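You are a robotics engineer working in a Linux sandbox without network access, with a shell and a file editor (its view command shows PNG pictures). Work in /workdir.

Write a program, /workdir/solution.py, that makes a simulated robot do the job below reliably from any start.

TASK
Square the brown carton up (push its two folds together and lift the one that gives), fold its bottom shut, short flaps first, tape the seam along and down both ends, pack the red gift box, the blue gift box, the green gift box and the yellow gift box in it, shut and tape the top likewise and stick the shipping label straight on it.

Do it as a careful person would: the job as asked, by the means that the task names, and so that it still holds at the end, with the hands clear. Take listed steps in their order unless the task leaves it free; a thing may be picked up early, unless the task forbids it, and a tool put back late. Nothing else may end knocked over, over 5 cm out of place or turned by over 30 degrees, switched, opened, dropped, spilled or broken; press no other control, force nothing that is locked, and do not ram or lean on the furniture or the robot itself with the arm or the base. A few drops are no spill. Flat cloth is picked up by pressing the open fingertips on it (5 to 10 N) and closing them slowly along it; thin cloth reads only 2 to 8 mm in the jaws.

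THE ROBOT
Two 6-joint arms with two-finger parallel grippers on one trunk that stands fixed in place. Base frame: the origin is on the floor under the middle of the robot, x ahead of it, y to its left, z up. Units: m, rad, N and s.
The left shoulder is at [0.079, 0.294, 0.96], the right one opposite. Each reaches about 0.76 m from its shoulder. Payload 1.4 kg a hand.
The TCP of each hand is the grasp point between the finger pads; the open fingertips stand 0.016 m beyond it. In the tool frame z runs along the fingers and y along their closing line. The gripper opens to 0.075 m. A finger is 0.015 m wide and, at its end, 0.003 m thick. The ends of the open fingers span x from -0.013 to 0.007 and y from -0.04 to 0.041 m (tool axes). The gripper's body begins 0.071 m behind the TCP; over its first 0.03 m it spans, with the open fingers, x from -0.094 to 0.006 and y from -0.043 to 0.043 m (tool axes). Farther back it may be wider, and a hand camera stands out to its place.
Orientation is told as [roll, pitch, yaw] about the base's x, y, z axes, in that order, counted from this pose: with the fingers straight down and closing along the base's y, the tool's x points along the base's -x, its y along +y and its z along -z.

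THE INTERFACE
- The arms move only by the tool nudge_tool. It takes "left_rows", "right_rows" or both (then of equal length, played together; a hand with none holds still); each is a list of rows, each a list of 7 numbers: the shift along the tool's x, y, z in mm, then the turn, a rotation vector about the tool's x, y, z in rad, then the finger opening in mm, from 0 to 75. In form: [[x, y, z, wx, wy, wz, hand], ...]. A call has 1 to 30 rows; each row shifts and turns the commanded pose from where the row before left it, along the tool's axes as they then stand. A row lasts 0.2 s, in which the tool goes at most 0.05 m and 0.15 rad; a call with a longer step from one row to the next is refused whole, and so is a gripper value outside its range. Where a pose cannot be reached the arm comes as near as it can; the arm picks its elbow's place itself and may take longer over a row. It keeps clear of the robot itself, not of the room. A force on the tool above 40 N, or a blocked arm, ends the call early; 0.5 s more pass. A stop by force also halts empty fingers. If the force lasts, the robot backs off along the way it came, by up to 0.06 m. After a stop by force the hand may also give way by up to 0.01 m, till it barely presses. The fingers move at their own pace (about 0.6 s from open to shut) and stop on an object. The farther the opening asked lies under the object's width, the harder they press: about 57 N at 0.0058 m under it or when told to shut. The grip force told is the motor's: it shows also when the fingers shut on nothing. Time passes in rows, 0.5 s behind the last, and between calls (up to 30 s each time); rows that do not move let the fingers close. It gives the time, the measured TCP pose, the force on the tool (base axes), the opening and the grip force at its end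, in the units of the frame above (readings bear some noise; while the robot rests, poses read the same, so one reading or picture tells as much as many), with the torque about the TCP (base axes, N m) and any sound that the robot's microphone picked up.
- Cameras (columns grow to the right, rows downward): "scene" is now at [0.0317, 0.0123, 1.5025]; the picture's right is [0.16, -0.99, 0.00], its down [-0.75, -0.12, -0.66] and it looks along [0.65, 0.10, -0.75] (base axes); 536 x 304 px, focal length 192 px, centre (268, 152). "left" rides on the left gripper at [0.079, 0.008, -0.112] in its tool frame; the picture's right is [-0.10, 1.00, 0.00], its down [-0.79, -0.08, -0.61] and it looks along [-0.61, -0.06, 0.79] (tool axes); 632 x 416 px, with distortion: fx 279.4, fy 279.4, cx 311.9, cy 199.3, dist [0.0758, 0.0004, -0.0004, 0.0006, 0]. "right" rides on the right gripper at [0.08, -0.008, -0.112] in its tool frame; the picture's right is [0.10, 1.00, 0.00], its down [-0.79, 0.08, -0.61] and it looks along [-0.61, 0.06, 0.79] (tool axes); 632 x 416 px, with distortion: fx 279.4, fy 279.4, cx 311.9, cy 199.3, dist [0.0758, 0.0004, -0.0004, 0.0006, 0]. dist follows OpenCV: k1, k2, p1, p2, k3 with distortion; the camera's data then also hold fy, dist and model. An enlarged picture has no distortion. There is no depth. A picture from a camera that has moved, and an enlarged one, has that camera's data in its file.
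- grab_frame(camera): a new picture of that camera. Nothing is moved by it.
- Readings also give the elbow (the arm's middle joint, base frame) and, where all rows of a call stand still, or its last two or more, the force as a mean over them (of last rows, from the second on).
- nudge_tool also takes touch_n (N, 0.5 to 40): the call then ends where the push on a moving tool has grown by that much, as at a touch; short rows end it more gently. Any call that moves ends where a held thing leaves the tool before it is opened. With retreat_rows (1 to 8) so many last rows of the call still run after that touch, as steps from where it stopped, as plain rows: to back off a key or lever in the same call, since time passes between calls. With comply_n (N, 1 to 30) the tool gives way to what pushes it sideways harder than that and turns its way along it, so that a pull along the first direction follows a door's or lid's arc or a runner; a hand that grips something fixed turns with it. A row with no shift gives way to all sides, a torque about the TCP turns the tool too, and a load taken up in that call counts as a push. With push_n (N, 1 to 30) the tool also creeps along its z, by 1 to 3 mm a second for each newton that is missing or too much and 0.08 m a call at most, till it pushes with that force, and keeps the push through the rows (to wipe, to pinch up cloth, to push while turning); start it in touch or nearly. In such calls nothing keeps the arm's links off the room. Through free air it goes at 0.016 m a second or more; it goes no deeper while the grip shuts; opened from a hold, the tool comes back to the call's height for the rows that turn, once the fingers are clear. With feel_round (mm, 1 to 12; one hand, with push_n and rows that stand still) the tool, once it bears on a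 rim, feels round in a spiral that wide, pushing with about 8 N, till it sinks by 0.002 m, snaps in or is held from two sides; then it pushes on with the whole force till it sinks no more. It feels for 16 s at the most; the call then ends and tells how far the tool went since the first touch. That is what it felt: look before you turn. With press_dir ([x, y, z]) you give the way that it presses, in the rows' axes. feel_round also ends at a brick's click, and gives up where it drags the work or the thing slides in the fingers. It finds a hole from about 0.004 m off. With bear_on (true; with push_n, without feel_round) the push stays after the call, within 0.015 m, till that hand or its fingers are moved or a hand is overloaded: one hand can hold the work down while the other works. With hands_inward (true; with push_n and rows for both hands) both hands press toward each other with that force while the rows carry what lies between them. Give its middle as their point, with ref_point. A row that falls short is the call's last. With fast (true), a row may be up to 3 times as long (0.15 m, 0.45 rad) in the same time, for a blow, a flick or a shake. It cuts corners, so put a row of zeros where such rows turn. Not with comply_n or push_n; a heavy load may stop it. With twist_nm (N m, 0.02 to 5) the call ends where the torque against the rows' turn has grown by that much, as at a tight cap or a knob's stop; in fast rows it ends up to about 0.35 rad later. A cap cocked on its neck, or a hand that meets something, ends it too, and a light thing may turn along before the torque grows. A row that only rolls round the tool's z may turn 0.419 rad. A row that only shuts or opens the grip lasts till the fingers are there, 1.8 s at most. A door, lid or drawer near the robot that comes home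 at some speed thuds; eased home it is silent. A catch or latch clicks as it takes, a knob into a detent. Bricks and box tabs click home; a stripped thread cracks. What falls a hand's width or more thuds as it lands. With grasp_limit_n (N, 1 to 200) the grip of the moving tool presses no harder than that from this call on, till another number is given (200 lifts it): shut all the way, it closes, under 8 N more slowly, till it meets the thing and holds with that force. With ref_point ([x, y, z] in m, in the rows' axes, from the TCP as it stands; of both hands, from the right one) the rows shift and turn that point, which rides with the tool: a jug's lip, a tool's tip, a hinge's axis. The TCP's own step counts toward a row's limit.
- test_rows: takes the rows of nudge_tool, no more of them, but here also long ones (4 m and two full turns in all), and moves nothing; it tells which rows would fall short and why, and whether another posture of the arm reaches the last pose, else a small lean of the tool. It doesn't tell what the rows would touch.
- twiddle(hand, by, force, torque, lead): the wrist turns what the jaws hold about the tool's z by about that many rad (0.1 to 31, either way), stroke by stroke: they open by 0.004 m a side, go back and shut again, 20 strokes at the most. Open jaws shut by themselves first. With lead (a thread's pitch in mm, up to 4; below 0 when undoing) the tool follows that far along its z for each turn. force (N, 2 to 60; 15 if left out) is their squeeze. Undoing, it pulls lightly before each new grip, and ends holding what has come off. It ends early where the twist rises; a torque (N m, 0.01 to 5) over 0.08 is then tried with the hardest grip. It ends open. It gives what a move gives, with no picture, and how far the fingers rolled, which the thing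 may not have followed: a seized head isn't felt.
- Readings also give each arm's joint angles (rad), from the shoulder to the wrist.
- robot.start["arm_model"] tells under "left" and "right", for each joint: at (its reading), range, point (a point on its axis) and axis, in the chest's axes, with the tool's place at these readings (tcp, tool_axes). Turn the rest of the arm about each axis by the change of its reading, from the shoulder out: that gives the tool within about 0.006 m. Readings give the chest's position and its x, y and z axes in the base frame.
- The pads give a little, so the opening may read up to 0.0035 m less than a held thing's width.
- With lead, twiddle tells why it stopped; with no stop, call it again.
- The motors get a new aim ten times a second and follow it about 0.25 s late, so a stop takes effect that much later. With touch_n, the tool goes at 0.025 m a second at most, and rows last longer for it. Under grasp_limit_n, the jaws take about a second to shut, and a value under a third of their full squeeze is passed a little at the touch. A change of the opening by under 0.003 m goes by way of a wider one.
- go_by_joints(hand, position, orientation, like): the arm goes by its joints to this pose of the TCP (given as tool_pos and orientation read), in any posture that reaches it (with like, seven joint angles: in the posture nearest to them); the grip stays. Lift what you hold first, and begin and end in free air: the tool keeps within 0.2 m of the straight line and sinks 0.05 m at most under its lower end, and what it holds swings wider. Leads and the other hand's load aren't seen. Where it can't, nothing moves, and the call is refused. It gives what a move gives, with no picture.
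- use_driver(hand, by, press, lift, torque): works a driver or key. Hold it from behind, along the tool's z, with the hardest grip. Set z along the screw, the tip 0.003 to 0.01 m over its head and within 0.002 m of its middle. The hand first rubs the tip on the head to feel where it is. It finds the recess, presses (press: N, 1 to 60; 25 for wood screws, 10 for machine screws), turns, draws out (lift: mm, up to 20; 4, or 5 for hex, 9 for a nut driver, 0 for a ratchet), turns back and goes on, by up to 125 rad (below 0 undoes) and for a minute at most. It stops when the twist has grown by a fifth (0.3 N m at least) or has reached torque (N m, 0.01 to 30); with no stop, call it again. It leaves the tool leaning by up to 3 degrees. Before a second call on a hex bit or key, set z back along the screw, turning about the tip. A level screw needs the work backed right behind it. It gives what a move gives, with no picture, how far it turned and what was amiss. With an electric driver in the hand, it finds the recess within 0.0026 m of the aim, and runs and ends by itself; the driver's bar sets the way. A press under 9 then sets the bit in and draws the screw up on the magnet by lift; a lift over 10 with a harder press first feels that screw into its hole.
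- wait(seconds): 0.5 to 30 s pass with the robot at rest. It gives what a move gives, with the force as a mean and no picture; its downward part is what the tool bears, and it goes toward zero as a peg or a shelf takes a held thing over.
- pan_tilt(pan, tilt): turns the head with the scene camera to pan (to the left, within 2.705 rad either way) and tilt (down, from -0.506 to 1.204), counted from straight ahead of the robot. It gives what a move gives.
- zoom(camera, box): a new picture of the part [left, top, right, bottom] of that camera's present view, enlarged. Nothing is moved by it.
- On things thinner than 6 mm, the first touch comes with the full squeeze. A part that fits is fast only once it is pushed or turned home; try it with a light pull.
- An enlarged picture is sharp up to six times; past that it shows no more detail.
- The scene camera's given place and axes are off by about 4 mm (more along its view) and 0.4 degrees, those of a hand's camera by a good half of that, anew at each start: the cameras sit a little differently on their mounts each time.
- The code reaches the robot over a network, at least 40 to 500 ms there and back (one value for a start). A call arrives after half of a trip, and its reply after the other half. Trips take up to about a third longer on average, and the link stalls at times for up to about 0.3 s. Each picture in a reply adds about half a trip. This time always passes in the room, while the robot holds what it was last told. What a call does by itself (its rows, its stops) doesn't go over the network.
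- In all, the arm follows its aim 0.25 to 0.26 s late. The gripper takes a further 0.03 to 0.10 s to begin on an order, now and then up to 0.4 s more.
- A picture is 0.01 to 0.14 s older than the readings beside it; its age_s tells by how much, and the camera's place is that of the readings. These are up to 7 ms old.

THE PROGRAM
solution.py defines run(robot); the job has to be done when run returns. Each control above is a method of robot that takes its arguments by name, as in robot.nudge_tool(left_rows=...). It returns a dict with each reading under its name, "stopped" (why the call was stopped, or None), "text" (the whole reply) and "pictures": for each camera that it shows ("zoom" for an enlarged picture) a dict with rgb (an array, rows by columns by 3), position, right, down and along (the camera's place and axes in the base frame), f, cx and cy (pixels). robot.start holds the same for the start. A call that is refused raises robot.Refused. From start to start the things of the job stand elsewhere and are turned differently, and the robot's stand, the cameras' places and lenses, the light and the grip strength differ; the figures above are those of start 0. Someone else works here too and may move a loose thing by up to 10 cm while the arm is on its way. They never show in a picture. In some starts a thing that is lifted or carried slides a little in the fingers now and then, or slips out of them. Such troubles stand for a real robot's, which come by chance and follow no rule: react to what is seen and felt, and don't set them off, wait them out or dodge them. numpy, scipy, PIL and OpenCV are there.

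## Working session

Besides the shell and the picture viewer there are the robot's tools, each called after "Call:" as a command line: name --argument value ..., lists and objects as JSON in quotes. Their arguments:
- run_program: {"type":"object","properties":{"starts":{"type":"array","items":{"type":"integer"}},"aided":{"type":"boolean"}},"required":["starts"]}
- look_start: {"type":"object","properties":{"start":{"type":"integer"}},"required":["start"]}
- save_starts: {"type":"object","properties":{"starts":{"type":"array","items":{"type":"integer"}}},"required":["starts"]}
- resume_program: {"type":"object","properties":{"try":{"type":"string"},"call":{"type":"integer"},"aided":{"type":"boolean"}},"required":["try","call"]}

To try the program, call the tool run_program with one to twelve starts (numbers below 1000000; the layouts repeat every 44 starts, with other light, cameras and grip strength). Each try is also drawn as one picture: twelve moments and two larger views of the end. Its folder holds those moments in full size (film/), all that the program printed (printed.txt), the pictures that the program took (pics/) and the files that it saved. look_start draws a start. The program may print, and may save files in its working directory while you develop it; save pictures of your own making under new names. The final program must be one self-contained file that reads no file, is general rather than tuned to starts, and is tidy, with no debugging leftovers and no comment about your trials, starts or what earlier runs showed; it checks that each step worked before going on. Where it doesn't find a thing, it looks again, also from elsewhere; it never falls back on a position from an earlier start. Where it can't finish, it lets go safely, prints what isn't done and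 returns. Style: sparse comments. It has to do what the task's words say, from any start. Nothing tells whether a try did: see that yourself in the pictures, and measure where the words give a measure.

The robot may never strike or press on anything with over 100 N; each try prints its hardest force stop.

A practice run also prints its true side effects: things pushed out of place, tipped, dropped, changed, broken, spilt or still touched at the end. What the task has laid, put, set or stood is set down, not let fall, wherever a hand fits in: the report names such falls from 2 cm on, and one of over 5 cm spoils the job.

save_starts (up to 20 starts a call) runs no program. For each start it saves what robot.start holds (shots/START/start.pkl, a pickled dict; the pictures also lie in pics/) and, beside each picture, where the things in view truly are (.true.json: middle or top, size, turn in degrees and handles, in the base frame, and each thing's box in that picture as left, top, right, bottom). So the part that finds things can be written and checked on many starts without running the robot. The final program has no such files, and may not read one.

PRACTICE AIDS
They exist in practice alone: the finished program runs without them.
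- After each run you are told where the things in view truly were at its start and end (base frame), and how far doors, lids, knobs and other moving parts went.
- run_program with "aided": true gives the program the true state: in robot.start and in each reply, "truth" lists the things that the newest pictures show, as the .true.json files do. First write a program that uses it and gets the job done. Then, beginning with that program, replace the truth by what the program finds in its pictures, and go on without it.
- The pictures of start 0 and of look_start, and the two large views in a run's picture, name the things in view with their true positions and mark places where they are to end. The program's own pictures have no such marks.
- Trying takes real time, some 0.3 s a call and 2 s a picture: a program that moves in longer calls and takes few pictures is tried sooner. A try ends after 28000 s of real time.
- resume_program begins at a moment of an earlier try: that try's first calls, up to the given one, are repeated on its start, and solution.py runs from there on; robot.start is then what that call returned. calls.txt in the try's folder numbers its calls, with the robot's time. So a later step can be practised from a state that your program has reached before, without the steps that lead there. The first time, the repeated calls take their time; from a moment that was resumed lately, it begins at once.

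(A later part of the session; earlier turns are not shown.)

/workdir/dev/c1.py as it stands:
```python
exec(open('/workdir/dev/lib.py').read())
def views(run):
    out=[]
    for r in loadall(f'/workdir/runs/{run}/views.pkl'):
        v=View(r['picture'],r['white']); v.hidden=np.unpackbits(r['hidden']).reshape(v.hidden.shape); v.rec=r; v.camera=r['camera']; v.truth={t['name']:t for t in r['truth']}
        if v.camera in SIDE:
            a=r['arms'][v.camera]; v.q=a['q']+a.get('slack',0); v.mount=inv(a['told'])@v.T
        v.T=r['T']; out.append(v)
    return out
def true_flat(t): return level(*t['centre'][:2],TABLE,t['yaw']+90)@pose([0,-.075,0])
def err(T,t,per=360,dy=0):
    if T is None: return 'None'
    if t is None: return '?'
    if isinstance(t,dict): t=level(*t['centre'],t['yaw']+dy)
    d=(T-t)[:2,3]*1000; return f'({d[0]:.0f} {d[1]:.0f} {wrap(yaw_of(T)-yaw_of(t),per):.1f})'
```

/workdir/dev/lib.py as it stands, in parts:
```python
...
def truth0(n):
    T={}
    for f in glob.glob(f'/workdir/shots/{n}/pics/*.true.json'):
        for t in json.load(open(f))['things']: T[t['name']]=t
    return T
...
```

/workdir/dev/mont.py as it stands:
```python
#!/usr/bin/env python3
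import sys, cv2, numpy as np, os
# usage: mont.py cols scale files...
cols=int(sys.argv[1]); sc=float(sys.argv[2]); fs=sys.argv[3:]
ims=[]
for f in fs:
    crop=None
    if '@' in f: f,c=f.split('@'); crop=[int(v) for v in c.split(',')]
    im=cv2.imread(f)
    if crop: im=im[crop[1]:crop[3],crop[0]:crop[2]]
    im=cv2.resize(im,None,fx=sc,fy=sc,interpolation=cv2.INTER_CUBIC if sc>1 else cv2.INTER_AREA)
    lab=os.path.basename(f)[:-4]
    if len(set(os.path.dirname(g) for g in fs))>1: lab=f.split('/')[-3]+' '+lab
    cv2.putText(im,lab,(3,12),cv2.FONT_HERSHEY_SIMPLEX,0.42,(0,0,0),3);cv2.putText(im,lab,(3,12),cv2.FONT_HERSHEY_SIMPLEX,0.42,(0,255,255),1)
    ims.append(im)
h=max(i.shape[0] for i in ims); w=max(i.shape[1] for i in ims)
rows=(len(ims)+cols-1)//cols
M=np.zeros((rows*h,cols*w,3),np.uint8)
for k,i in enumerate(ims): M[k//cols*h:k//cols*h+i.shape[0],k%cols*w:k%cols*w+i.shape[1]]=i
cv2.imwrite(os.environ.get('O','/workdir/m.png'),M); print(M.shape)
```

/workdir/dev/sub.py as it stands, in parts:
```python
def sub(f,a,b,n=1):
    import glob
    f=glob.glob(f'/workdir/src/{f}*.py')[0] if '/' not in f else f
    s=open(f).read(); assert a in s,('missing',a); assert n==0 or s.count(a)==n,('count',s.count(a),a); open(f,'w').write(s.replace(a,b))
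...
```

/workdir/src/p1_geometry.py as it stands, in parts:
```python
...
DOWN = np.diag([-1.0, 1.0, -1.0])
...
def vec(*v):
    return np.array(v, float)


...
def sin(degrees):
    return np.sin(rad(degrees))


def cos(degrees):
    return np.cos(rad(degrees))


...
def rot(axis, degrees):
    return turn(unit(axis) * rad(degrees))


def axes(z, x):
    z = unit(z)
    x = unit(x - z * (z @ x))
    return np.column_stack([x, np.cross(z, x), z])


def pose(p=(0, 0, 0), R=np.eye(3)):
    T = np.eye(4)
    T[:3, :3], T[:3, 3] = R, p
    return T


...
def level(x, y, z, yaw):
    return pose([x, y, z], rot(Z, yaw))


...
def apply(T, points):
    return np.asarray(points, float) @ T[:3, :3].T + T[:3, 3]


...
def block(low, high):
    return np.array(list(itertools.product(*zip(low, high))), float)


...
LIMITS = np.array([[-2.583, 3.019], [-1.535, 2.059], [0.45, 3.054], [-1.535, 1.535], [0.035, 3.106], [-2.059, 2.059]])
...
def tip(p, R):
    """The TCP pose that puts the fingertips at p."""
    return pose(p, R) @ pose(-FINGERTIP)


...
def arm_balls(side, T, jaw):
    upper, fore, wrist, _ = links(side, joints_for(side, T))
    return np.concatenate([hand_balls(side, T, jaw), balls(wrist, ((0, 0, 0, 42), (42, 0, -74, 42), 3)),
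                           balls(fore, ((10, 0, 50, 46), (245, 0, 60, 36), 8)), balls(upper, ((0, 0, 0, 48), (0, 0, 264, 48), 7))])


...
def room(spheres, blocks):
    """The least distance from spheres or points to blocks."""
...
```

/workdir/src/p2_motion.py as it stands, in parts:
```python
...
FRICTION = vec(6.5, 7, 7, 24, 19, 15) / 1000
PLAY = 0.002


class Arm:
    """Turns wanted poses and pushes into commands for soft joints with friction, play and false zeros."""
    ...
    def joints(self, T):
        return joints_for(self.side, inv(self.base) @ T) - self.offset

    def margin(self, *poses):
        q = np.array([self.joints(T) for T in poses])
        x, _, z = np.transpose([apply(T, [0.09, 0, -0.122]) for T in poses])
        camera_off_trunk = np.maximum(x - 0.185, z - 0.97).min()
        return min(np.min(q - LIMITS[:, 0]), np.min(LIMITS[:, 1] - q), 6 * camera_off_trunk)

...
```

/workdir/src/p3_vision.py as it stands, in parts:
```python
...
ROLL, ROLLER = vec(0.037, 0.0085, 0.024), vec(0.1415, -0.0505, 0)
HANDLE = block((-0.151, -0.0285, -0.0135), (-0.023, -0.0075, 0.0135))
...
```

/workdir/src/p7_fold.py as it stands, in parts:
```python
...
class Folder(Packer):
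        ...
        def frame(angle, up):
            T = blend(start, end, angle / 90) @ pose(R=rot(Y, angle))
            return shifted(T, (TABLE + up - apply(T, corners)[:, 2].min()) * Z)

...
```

View /workdir/m.png

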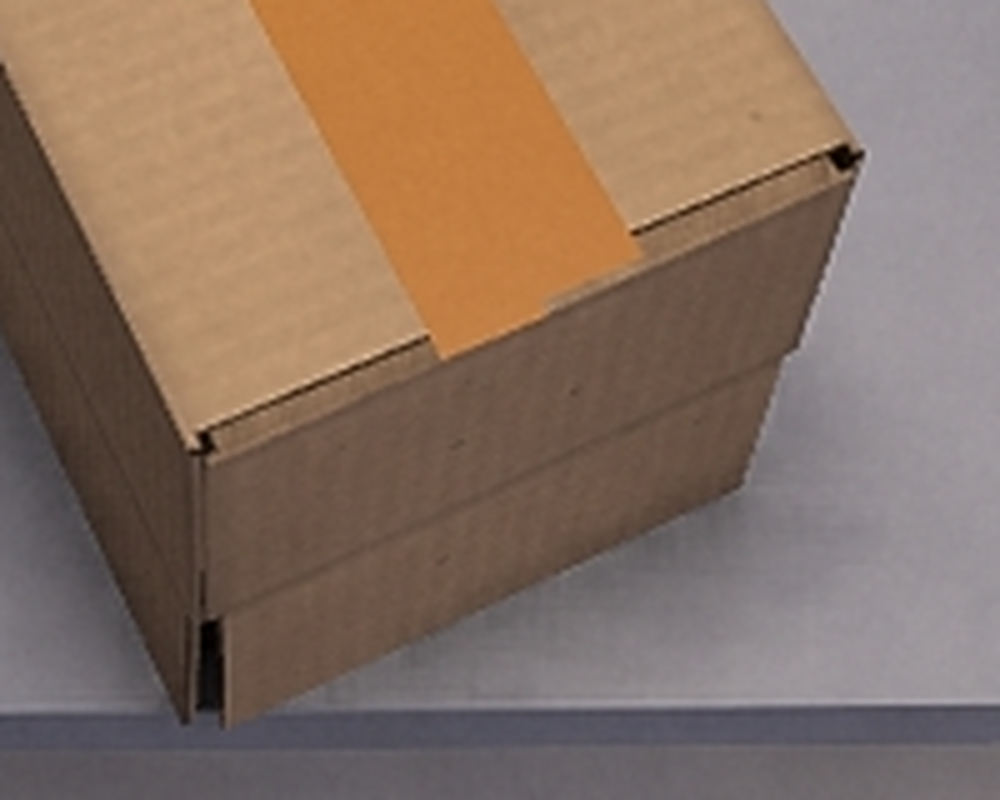

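View /workdir/runs/040_start1/film.png

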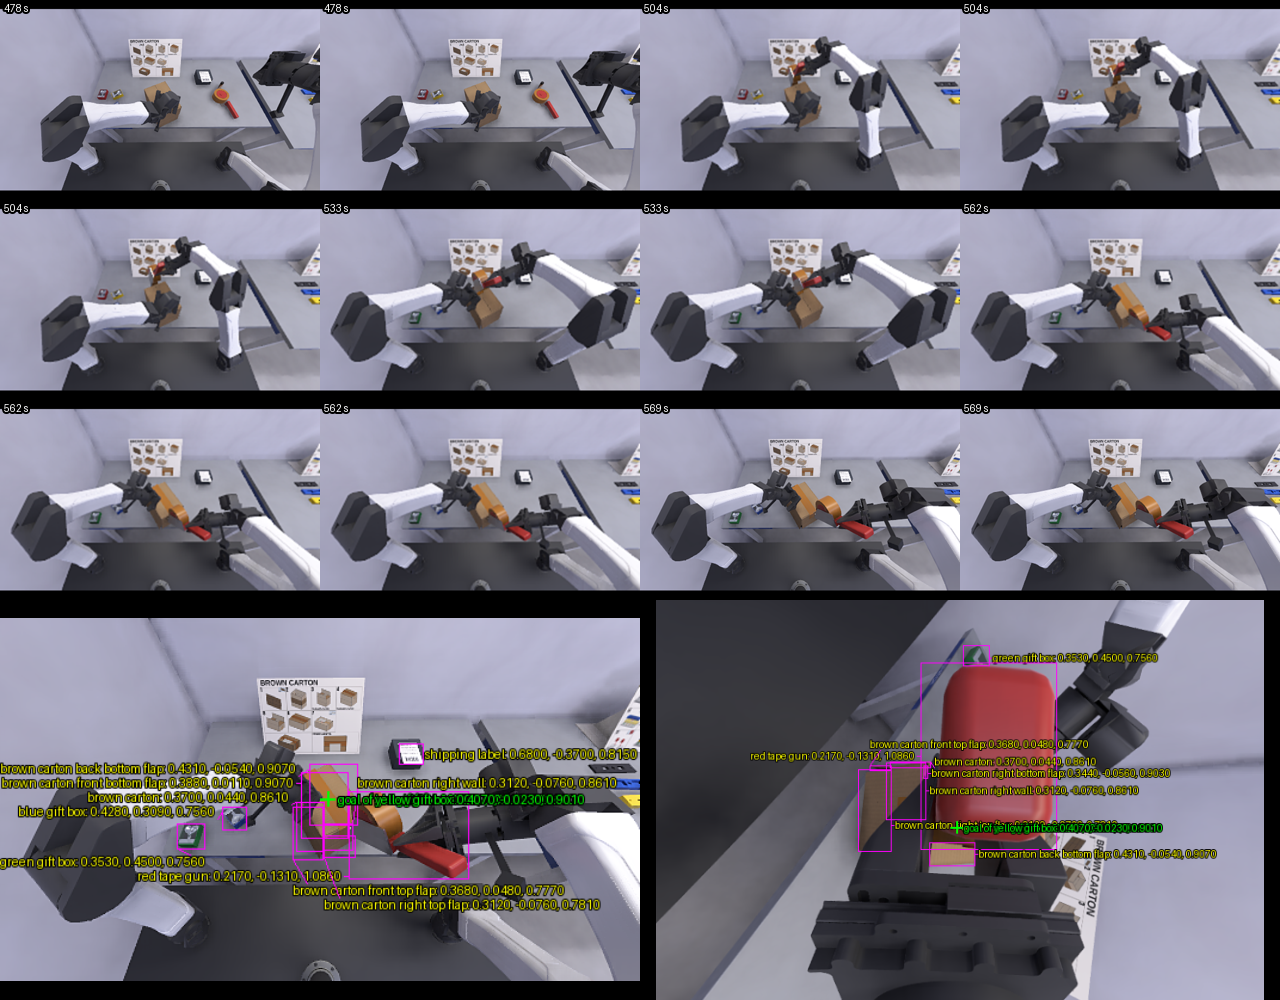

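```bash
cd /workdir && ls runs/040_start1/pics && python3 dev/mont.py 2 1.3 $(ls runs/040_start1/pics/*zoom.png | tail -4); grep "^ #" runs/040_start1/notes.txt | sed 's/.*B(/B(/' | cut -c1-90 | awk 'NR%4==0'; tail -5 runs/041_start1/notes.txt | cut -c1-200
```

```text
274_zoom.json
274_zoom.png
282_left.json
282_left.png
283_zoom.json
283_zoom.png
297_zoom.json
297_zoom.png
301_zoom.json
301_zoom.png
311_zoom.json
311_zoom.png
320_zoom.json
320_zoom.png
(790, 1394, 3)
B(416 -13 861) y25 t180 w92 b[- 90 90 90] t[- -0 2 -]
B(416 -13 861) y25 t180 w92 b[90 90 90 90] t[- -0 2 -]
B(402 -11 861) y29 t180 w92 b[90 90 90 88]
B(403 -11 861) y29 t180 w92 b[90 90 90 90]
B(403 -11 861) y29 t180 w92 b[90 90 90 90]
B(407 -18 861) y30 t180 w92 b[- 90 90 90] t[- -0 -6 -]
B(407 -19 861) y30 t180 w92 b[- 90 90 90] t[- -0 -6 -]
B(407 -20 861) y30 t180 w92 b[- 90 90 90] t[- -0 -6 -]
B(408 -20 861) y30 t180 w92 b[- 90 90 90] t[- -0 -7 -]
B(409 -21 861) y30 t180 w92 b[- 90 90 90] t[- -0 -7 -]
0.05 0.87 20 left hand would fall short: row 8, 9, 10, 11, 12, 13, 14, 15, 16, 17, 18 (row 8: the arm would meet the robot's body; short by 0.007 m and 0.0 rad; no clear posture reaches the last pose 
0.05 0.92 20 left hand would fall short: row 15, 16, 17, 18 (row 15: the arm would meet the robot's body; short by 0.005 m and 0.0 rad; no clear posture reaches the last pose from here)
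0.05 0.95 20 left hand would fall short: row 17, 18 (row 17: the arm would meet the robot's body; short by 0.01 m and 0.0 rad; no clear posture reaches the last pose from here; it does with the tool t
0.05 0.98 20 every row is in reach
0.05 1.01 20 every row is in reach
```

View /workdir/m.png

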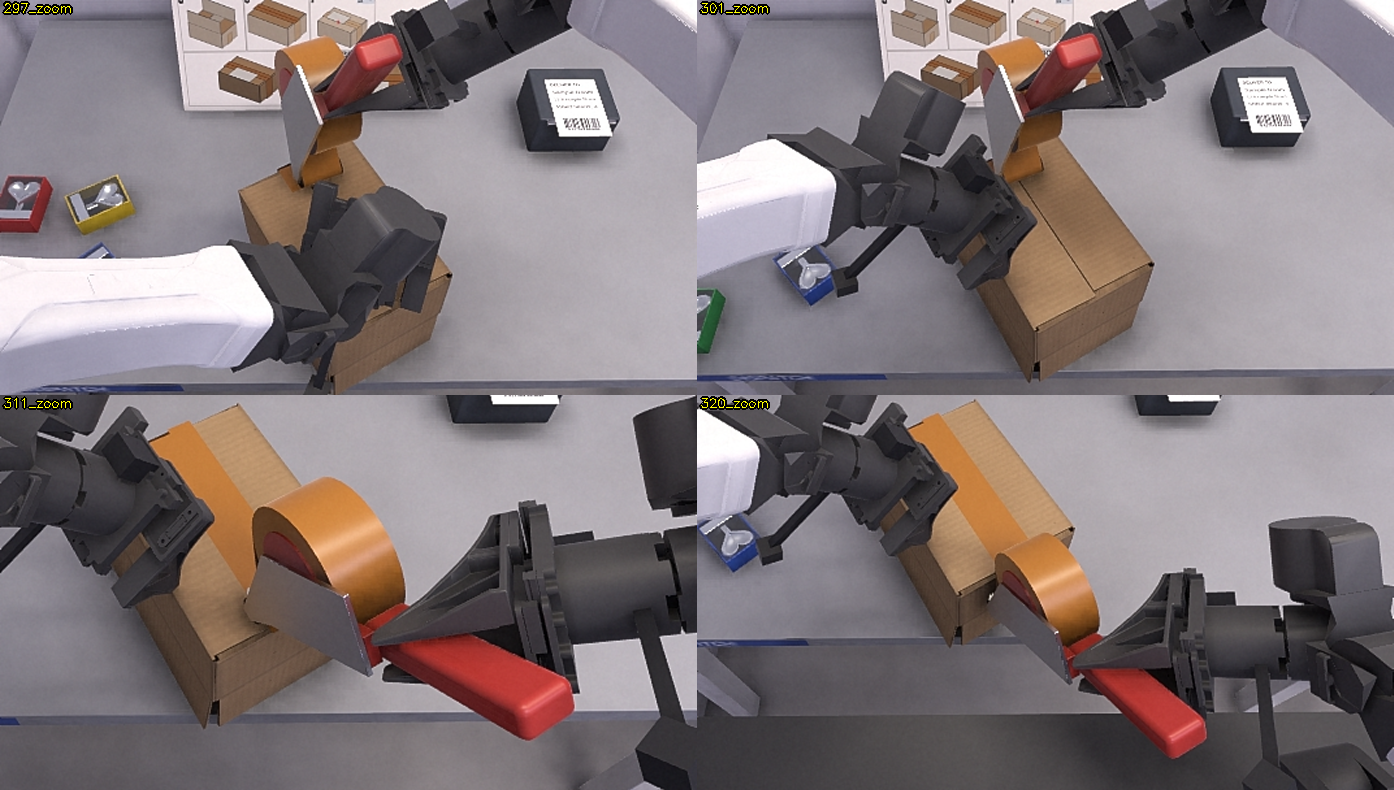

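```bash
cd /workdir && cat dev/k4.py dev/lib.py dev/sub.py dev/sim.py dev/sim.sh | cut -c1-220
```

```text
exec(open('dev/c1.py').read())
st=pickle.load(open('shots/1/start.pkl','rb')); R=Arm('right',st); L=Arm('left',st)
def gun_at(frame,u,w,p,v=0): return frame@pose([u,v,w],axes(Y,vec(-cos(p),0,-sin(p))))@pose(-ROLLER)
body=[block((-.2,-.42,0),(.14,.42,.94)),block((-.05,-.05,0),(.05,.05,1.5)),block((0,-.36,.9),(.13,-.24,1.03))]
def ok(G,x,y,yaw,top,p):
    g=gun_at(level(x,y,top,yaw+180),*p); T=g@G
    q=R.joints(T); m=min(np.min(q-LIMITS[:,0]),np.min(LIMITS[:,1]-q))
    return m>.1 and min(room(arm_balls('right',T,22)[:-15],body),room(apply(g,HANDLE),body))>.01
yaws=range(-90,121,15)
print(' '*26,' '.join(f'{a:5d}' for a in yaws))
for lean,flip in ((42,0),(20,0),(0,0)):
  G=tip([-.04,-.018,-.02],rot(Y,-lean)@rot(Z,flip)@DOWN)
  for top in (.908,.835):
   for x,y in ((.42,-.2),(.42,-.12),(.42,-.05),(.42,.02),(.35,-.12),(.35,-.05),(.35,.02)):
      far=[max([p for p in range(45,91,3) if ok(G,x,y,a,top,(-.13,-.045,p))],default=0) for a in yaws]
      near=[min([p for p in range(30,58,3) if ok(G,x,y,a,top,(.1255,-.05,p)) and ok(G,x,y,a,top,(.11,.012,p))],default=0) for a in yaws]
      print(f'{lean:3d}{flip:3d} {top} {x:6.2f}{y:6.2f} ',' '.join(f"{f or ' .'}/{n or '. '}" for f,n in zip(far,near)))
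import glob,pickle,json,os,sys
if os.path.exists('/workdir/m.png'): os.remove('/workdir/m.png')
for _f in sorted(glob.glob('/workdir/src/p*.py')): exec(compile(open(_f).read(),_f,'exec'))
np.set_printoptions(precision=4, suppress=True, linewidth=170)
def stack(ims,cols):
    h=max(i.shape[0] for i in ims); w=max(i.shape[1] for i in ims); rows=(len(ims)+cols-1)//cols
    M=np.zeros((rows*h,cols*w,3),np.uint8)
    for k,i in enumerate(ims): M[k//cols*h:k//cols*h+i.shape[0],k%cols*w:k%cols*w+i.shape[1]]=i
    return M
def loadall(f):
    out=[]
    with open(f,'rb') as h:
        while True:
            try: out.append(pickle.load(h))
            except EOFError: return out
def truth0(n):
    T={}
    for f in glob.glob(f'/workdir/shots/{n}/pics/*.true.json'):
        for t in json.load(open(f))['things']: T[t['name']]=t
    return T
def draw(v,parts=None,k=1,text=None,hid=True):
    im=np.clip(v.rgb[...,::-1],0,255).astype(np.uint8).copy()
    if hid: im[(v.hidden>0)&(cv2.erode(v.hidden,None)==0)]=(255,0,255)
    im=cv2.resize(im,None,fx=k,fy=k,interpolation=cv2.INTER_CUBIC if k>1 else cv2.INTER_AREA)
    if parts is not None:
        for p in v.outline(parts)[2]: cv2.circle(im,tuple(np.round(p*k-.5).astype(int).tolist()),1,(0,255,0),-1)
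    if text: cv2.putText(im,text,(3,12),0,.42,(0,0,0),3); cv2.putText(im,text,(3,12),0,.42,(0,255,255),1)
    return im
def show(ims,cols): cv2.imwrite('/workdir/m.png',stack(ims,cols))
def sub(f,a,b,n=1):
    import glob
    f=glob.glob(f'/workdir/src/{f}*.py')[0] if '/' not in f else f
    s=open(f).read(); assert a in s,('missing',a); assert n==0 or s.count(a)==n,('count',s.count(a),a); open(f,'w').write(s.replace(a,b))
def between(f,a,b,new):
    import glob
    f=glob.glob(f'/workdir/src/{f}*.py')[0] if '/' not in f else f
    s=open(f).read(); i=s.index(a); j=s.index(b,i+1) if b else len(s); open(f,'w').write(s[:i]+new+s[j:])
# kinematic dry run with belief = truth: reach, clearances
exec(open('/workdir/dev/c1.py').read())
import inspect,time,traceback
def caller():
    f=inspect.currentframe().f_back
    while f.f_code.co_name in ('send','move','swing','settle','grip','nudge_tool','hop','rub','carry','<lambda>'): f=f.f_back
    return f'{f.f_code.co_name}:{f.f_lineno}'
note=lambda *a:None
class R:
    def __init__(s,n):
        s.start=pickle.load(open(f'/workdir/shots/{n}/start.pkl','rb')); s.s=dict(s.start,stopped=None,text=''); s.t=0; s.bad={}; s.n=0
class J(Job):
    def send(s,rows,**o):
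        r=s.robot; r.t+=.2*len(next(iter(rows.values())))+.8; r.n+=1; c=caller()
        def bad(k,v):
            if v<r.bad.get((c,k),9): r.bad[c,k]=v
        for i in range(0,max(len(a.trace) for a in s.arms.values()),2):
            T={h:(a.trace[min(i,len(a.trace)-1)] if a.trace else a.goal) for h,a in s.arms.items()}
            S={h:arm_balls(h,T[h],s.arms[h].width) for h in SIDE}
            if (g:=gap(S['left'],S['right']))<.012: bad('arms',g)
            for h in rows:
                if (m:=s.arms[h].margin(T[h]))<.02: bad(h[0]+'margin',m)
                if (m:=getattr(s,'wall',.5)-max(S[h][:,1]+S[h][:,3]))<0: bad('wall',m)
                if (m:=min(S[h][:,2]-S[h][:,3])-TABLE)<-.004: bad('table',m)
                if s.label is not None:
                    for nm,b in list(zip(('gun','gun','gun','feeder','leaflet'),s.fittings()))+[(k,apply(G,GIFT_BLOCK)) for k,G in s.gifts.items() if k!=s.busy]:
                        if (m:=room(S[h],[b]))<.003 and nm!=s.busy: bad(h[0]+nm,m)
                    if s.box is not None and c.split(':')[0] in ('park','pick','pack_one','take_gun','put_gun_back','take_label') and (m:=room(S[h],s.carton()))<.004: bad(h[0]+'box',m)
        for a in s.arms.values():
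            a.trace=[]; a.told=a.command=a.goal; a.q=a.joints(a.goal); a.width=max(a.jaw,(55 if a.side=='left' and s.busy in COLOURS else 22 if s.busy=='gun' and a.side=='right' else 0))
        return True
    busy=None
    def pick(s,c,f): s.busy=c; s.robot.log+=c[0]; return Job.pick(s,c,f)
    def pull(s,c):
        s.busy=c; ok=Job.pull(s,c); s.robot.log+=c[0].upper()*ok; return ok
    def bring_flat(s): s.busy=None; Job.bring_flat(s)
    def find(s,name,finder,colour,z,size,last=None): return last
    def find_box(s,hands_free=True): s.seen_flaps=s.upper; return True
    def survey(s):
        t=s.t; s.park(); s.flat=true_flat(t['brown carton']) if 'brown carton' in t else level(.51,-.09,TABLE,0)
        l=t.get('shipping label',dict(centre=[.696,-.305,.815],yaw=-81)); s.label=level(*l['centre'],l['yaw']+90)
        g=t.get('red tape gun',dict(centre=[.48,-.48,.769],yaw=10)); s.gun=s.home=level(*g['centre'],g['yaw'])
        s.gifts={c:level(*t[c+' gift box']['centre'],t[c+' gift box']['yaw']+90) for c in COLOURS}
        d=max(max(T[0,3] for T in s.gifts.values())+.05,s.flat[0,3]+.14,s.label[0,3]-.03)
        s.leaflet=[apply(pose([d,.1,TABLE],rot(Y,25)),block((0,-.26,0),(.05,.26,.3)))]
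        s.front=d-.44; s.wall=float(np.clip(max(max(T[1,3] for T in s.gifts.values())+.12,s.gun[1,3]+.95),.49,.64)); s.eyes.look=lambda *a:None; s.choose_place()
gift_in=lambda *a,**k:None
_row=Arm.row
def row(s,T,p,relax=False): s.trace=s.trace+[T]; return _row(s,T,p,relax)
Arm.row=row; Arm.trace=[]
if os.path.exists('/workdir/dev/sim2.py'): exec(open('/workdir/dev/sim2.py').read())
skip=os.environ.get('SKIP','').split()
for n in map(int,sys.argv[1:]):
    r=R(n); r.log=''; j=J(r); j.t=truth0(n); t0=time.time(); e=''
    for name,step in j.steps():
        if name=='clear' and name in skip: j.gifts={c:level(x,y,.756,a) for c,(x,y,a) in zip(COLOURS,((.5,.43,0),(.5,.31,0),(.385,.43,0),(.385,.31,0)))}; continue
        try: step()
        except Trouble as x: e=f'{name}: {x} {[f"{f.name}:{f.lineno}" for f in traceback.extract_tb(x.__traceback__)[1:-1]]}'; break
        if name=='clear': r.log+=' '+str([c for c in COLOURS if not j.ready(c,j.gifts[c])])
    print(n,j.place[:2,3],r.log,f'{r.t:.0f}s {r.n}c cpu{time.time()-t0:.0f}',e,' '.join(f'{c}/{k}{v*1000:.0f}' for (c,k),v in r.bad.items()),flush=True)
cd /workdir; export OMP_NUM_THREADS=1; echo "$@" | xargs -n $(( ($#+1)/2 )) -P2 python3 dev/sim.py 2>&1 | sort -n -s | cut -c1-${W:-330}
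```

```bash
cd /workdir && cat > /tmp/e.py <<'E'
exec(open('/workdir/dev/sub.py').read())
sub('p2','''        x, _, z = np.transpose([apply(T, [0.09, 0, -0.122]) for T in poses])
        camera_off_trunk = np.maximum(x - 0.185, z - 0.97).min()
''','''        camera_off_trunk = room(np.array([apply(T, [0.09, 0, -0.122]) for T in poses]), TRUNK) - 0.033
''')
sub('p2','PLAY = 0.002\n','PLAY = 0.002\nTRUNK = [block((-0.2, -0.41, 0), (0.15, 0.41, 0.89)), block((-0.1, -0.06, 0), (0.07, 0.06, 0.96))]\n')
E
python3 /tmp/e.py; cat > dev/k5.py <<'E'
exec(open('dev/c1.py').read())
st=pickle.load(open('shots/1/start.pkl','rb')); R=Arm('right',st); L=Arm('left',st)
def gun_at(frame,u,w,p,v=0): return frame@pose([u,v,w],axes(Y,vec(-cos(p),0,-sin(p))))@pose(-ROLLER)
body=TRUNK+[block((0,-.36,.89),(.12,-.24,1.0))]
def why(G,x,y,yaw,top,p):
    g=gun_at(level(x,y,top,yaw+180),*p); T=g@G
    q=R.joints(T); m=np.minimum(q-LIMITS[:,0],LIMITS[:,1]-q)
    if m.min()<.08: return str(m.argmin()+1)
    if room(arm_balls('right',T,22)[:-15],body)<.012: return 'h'
    if room(apply(g,np.concatenate([np.linspace(HANDLE[i],HANDLE[i+4],6) for i in range(4)])),body)<.012: return 'g'
    return ''
yaws=range(0,31,5)
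print(' '*22,' '.join(f'{a:7d}' for a in yaws))
for lean in (40,25,10):
  G=tip([-.04,-.018,-.02],rot(Y,-lean)@DOWN)
  for top in (.908,.835):
   for x,y in ((.42,-.09),(.42,-.02),(.42,.05),(.38,-.02),(.38,.05),(.46,-.02)):
      o=[]
      for a in yaws:
        far=max([p for p in range(45,91,2) if not why(G,x,y,a,top,(-.135,-.045,p))],default=0)
        near=min([p for p in range(30,58,2) if not why(G,x,y,a,top,(.135,-.055,p)) and not why(G,x,y,a,top,(.11,.012,p))],default=0)
        o.append(f"{far:2d}{why(G,x,y,a,top,(-.135,-.045,far+2)):1s}/{near:2d}{why(G,x,y,a,top,(.135,-.055,(near or 42)-2)):1s}")
      print(f'{lean:3d} {top} {x:6.2f}{y:6.2f} ',' '.join(o))
E
python3 dev/k5.py
```

```text
                             0       5      10      15      20      25      30
 40 0.908   0.42 -0.09  813/ 06 773/44h 753/44h 713/44h 674/42h 653/ 0  614/ 04
 40 0.908   0.42 -0.02  793/ 06 773/ 06 733/ 06 713/38h 673/36h 653/34h 613/30 
 40 0.908   0.42  0.05   04/ 06 576/ 06 713/ 06 673/ 06 653/343 613/323 593/303
 40 0.908   0.38 -0.02  873/ 06 833/ 06 793/ 06 773/42h 733/42h 713/42h 673/44h
 40 0.908   0.38  0.05   04/ 06 476/ 06 773/ 06 733/ 06 713/363 673/38h 653/34h
 40 0.908   0.46 -0.02  733/ 06 713/ 06 673/363 653/343 613/303 593/30  553/30 
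 40 0.835   0.42 -0.09  853/ 03 833/543 793/52h 773/48h 733/46h 713/46g 673/46g
 40 0.835   0.42 -0.02  853/ 06 813/ 03 793/ 03 753/503 733/463 693/44h 673/44h
 40 0.835   0.42  0.05   04/ 06 576/ 06 753/ 06 733/ 03 693/48h 673/46h 633/40h
 40 0.835   0.38 -0.02  89 / 06 893/ 06 853/ 03 813/56h 793/52h 753/48h 733/46h
 40 0.835   0.38  0.05   04/ 06 476/ 06 833/ 06 793/ 03 753/ 03 733/50h 693/46h
 40 0.835   0.46 -0.02  793/ 06 753/ 03 733/50h 693/46h 653/42h 633/36h 593/40h
 25 0.908   0.42 -0.09  853/ 03 793/44h 753/42h 694/40h 634/ 0  574/ 04 474/ 04
 25 0.908   0.42 -0.02  556/ 06 813/ 06 773/423 713/403 673/323 613/30h 573/ 0 
 25 0.908   0.42  0.05   04/ 06 476/ 06 656/ 06 713/ 0h 653/38h 613/34h 573/30 
 25 0.908   0.38 -0.02  516/ 06 893/ 06 833/ 03 793/443 753/40h 693/40h 653/ 0 
 25 0.908   0.38  0.05   04/ 06  04/ 06 536/ 06 773/ 06 733/42h 693/40h 633/32h
 25 0.908   0.46 -0.02  636/ 06 733/ 06 693/40h 633/36h 593/30h 553/30h 493/ 0 
 25 0.835   0.42 -0.09  893/ 03 853/ 03 793/50h 753/48h 694/46h 634/ 0h 554/ 0h
 25 0.835   0.42 -0.02  556/ 03 853/ 03 813/ 03 753/52h 713/423 673/46h 613/44h
 25 0.835   0.42  0.05   04/ 06 476/ 06 656/ 06 753/ 03 693/46h 653/40h 613/34h
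 25 0.835   0.38 -0.02  516/ 03 89 / 03 893/ 03 833/ 03 793/52h 753/48h 693/46h
 25 0.835   0.38  0.05   04/ 06  04/ 06 536/ 06 833/ 03 773/ 03 733/50h 673/42h
 25 0.835   0.46 -0.02  636/ 03 773/ 03 733/48h 673/423 633/38h 593/38h 533/32h
 10 0.908   0.42 -0.09  716/ 03 833/50h 733/425 574/ 04  04/ 04  04/ 04  04/ 04
 10 0.908   0.42 -0.02   04/ 06  04/ 06 736/ 03 733/42h 633/425 474/ 04  04/ 04
 10 0.908   0.42  0.05   04/ 06  0 / 06  0 / 06 476/ 06 673/36h 593/30  473/40 
 10 0.908   0.38 -0.02   04/ 06  04/ 03 556/ 03 833/52h 733/385 614/ 0   04/ 04
 10 0.908   0.38  0.05   04/ 06  04/ 06  04/ 06  0 / 06 656/ 06 693/40h 593/425
 10 0.908   0.46 -0.02   0 / 06 476/ 06 713/38h 633/30h 513/42   04/ 04  04/ 04
 10 0.835   0.42 -0.09  716/ 04 873/ 04 773/52h 634/ 0h  04/ 0h  04/ 04  04/ 04
 10 0.835   0.42 -0.02   04/ 04  04/ 04 736/ 04 773/463 673/46h 534/ 0   04/ 04
 10 0.835   0.42  0.05   04/ 04  04/ 04  04/ 04 476/ 04 713/424 613/36h 513/40 
 10 0.835   0.38 -0.02   04/ 04  04/ 04 556/ 04 873/ 04 773/50h 674/50h 454/ 0h
 10 0.835   0.38  0.05   04/ 04  04/ 04  04/ 04  04/ 04 656/ 04 733/44h 633/425
 10 0.835   0.46 -0.02   04/ 04 476/ 04 753/444 653/34h 553/42   04/ 0   04/ 04
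```

```bash
cd /workdir && cat dev/c1.py | cut -c1-200; cat > /tmp/a.py <<'E'
exec(open('dev/c1.py').read())
for n in range(20):
    st=pickle.load(open(f'shots/{n}/start.pkl','rb')); R=Arm('right',st); t=truth0(n)
    g=t.get('red tape gun'); l=t.get('shipping label')
    if g:
        G=level(*g['centre'],g['yaw'])
        print(n,g['centre'][:2],g['yaw'],[round(R.margin(G@tip([gx,-.018,-.02],rot(Y,-a)@DOWN)),2) for a,gx in ((40,-.04),(25,-.04),(15,-.04),(5,-.04))],l and (l['centre'][:2],l['yaw']+90))
    else: print(n,l and (l['centre'][:2],l['yaw']+90))
print(l)
E
python3 /tmp/a.py; ls runs/040_start1/pics start0/pics; ls pics | head
```

```text
exec(open('/workdir/dev/lib.py').read())
def views(run):
    out=[]
    for r in loadall(f'/workdir/runs/{run}/views.pkl'):
        v=View(r['picture'],r['white']); v.hidden=np.unpackbits(r['hidden']).reshape(v.hidden.shape); v.rec=r; v.camera=r['camera']; v.truth={t['name']:t for t in r['truth']}
        if v.camera in SIDE:
            a=r['arms'][v.camera]; v.q=a['q']+a.get('slack',0); v.mount=inv(a['told'])@v.T
        v.T=r['T']; out.append(v)
    return out
def true_flat(t): return level(*t['centre'][:2],TABLE,t['yaw']+90)@pose([0,-.075,0])
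def err(T,t,per=360,dy=0):
    if T is None: return 'None'
    if t is None: return '?'
    if isinstance(t,dict): t=level(*t['centre'],t['yaw']+dy)
    d=(T-t)[:2,3]*1000; return f'({d[0]:.0f} {d[1]:.0f} {wrap(yaw_of(T)-yaw_of(t),per):.1f})'
0 ([0.743, -0.279], -9.0)
1 ([0.68, -0.37], 0.0)
2 [0.384, -0.381] 10.0 [np.float64(0.08), np.float64(0.17), np.float64(0.26), np.float64(0.38)] ([0.58, -0.27], 0.0)
3 ([0.73, -0.37], 0.0)
4 [0.44, -0.559] -8.0 [np.float64(0.79), np.float64(0.86), np.float64(0.94), np.float64(0.76)] ([0.696, -0.387], 14.0)
5 ([0.634, -0.301], 28.0)
6 None
7 [0.417, -0.368] 11.0 [np.float64(0.25), np.float64(0.35), np.float64(0.45), np.float64(0.57)] ([0.703, -0.235], -29.0)
8 [0.434, -0.381] 10.0 [np.float64(0.36), np.float64(0.46), np.float64(0.55), np.float64(0.67)] ([0.63, -0.27], 0.0)
9 ([0.68, -0.32], 0.0)
10 None
11 ([0.555, -0.182], -18.0)
12 ([0.705, -0.258], -14.0)
13 ([0.633, -0.345], -35.0)
14 ([0.671, -0.269], -2.0)
15 [0.484, -0.481] 10.0 [np.float64(0.92), np.float64(0.99), np.float64(0.99), np.float64(0.74)] ([0.68, -0.37], 0.0)
16 [0.493, -0.259] 25.0 [np.float64(0.75), np.float64(0.91), np.float64(1.01), np.float64(0.86)] ([0.717, -0.185], -10.0)
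17 ([0.645, -0.384], -7.0)
18 [0.518, -0.532] -3.0 [np.float64(1.07), np.float64(1.13), np.float64(0.86), np.float64(0.5)] ([0.749, -0.417], 16.0)
19 ([0.696, -0.289], 6.0)
{'name': 'shipping label', 'centre': [0.696, -0.289, 0.815], 'size': [0.076, 0.114, 0.0], 'yaw': -84.0, 'tilt': 0, 'foot_top_z': [0.814, 0.816], 'box': [-45, 319, 46, 359]}
runs/040_start1/pics:
274_zoom.json
274_zoom.png
282_left.json
282_left.png
283_zoom.json
283_zoom.png
297_zoom.json
297_zoom.png
301_zoom.json
301_zoom.png
311_zoom.json
311_zoom.png
320_zoom.json
320_zoom.png

start0/pics:
000_left.json
000_left.png
000_right.json
000_right.png
000_scene.json
000_scene.png
```

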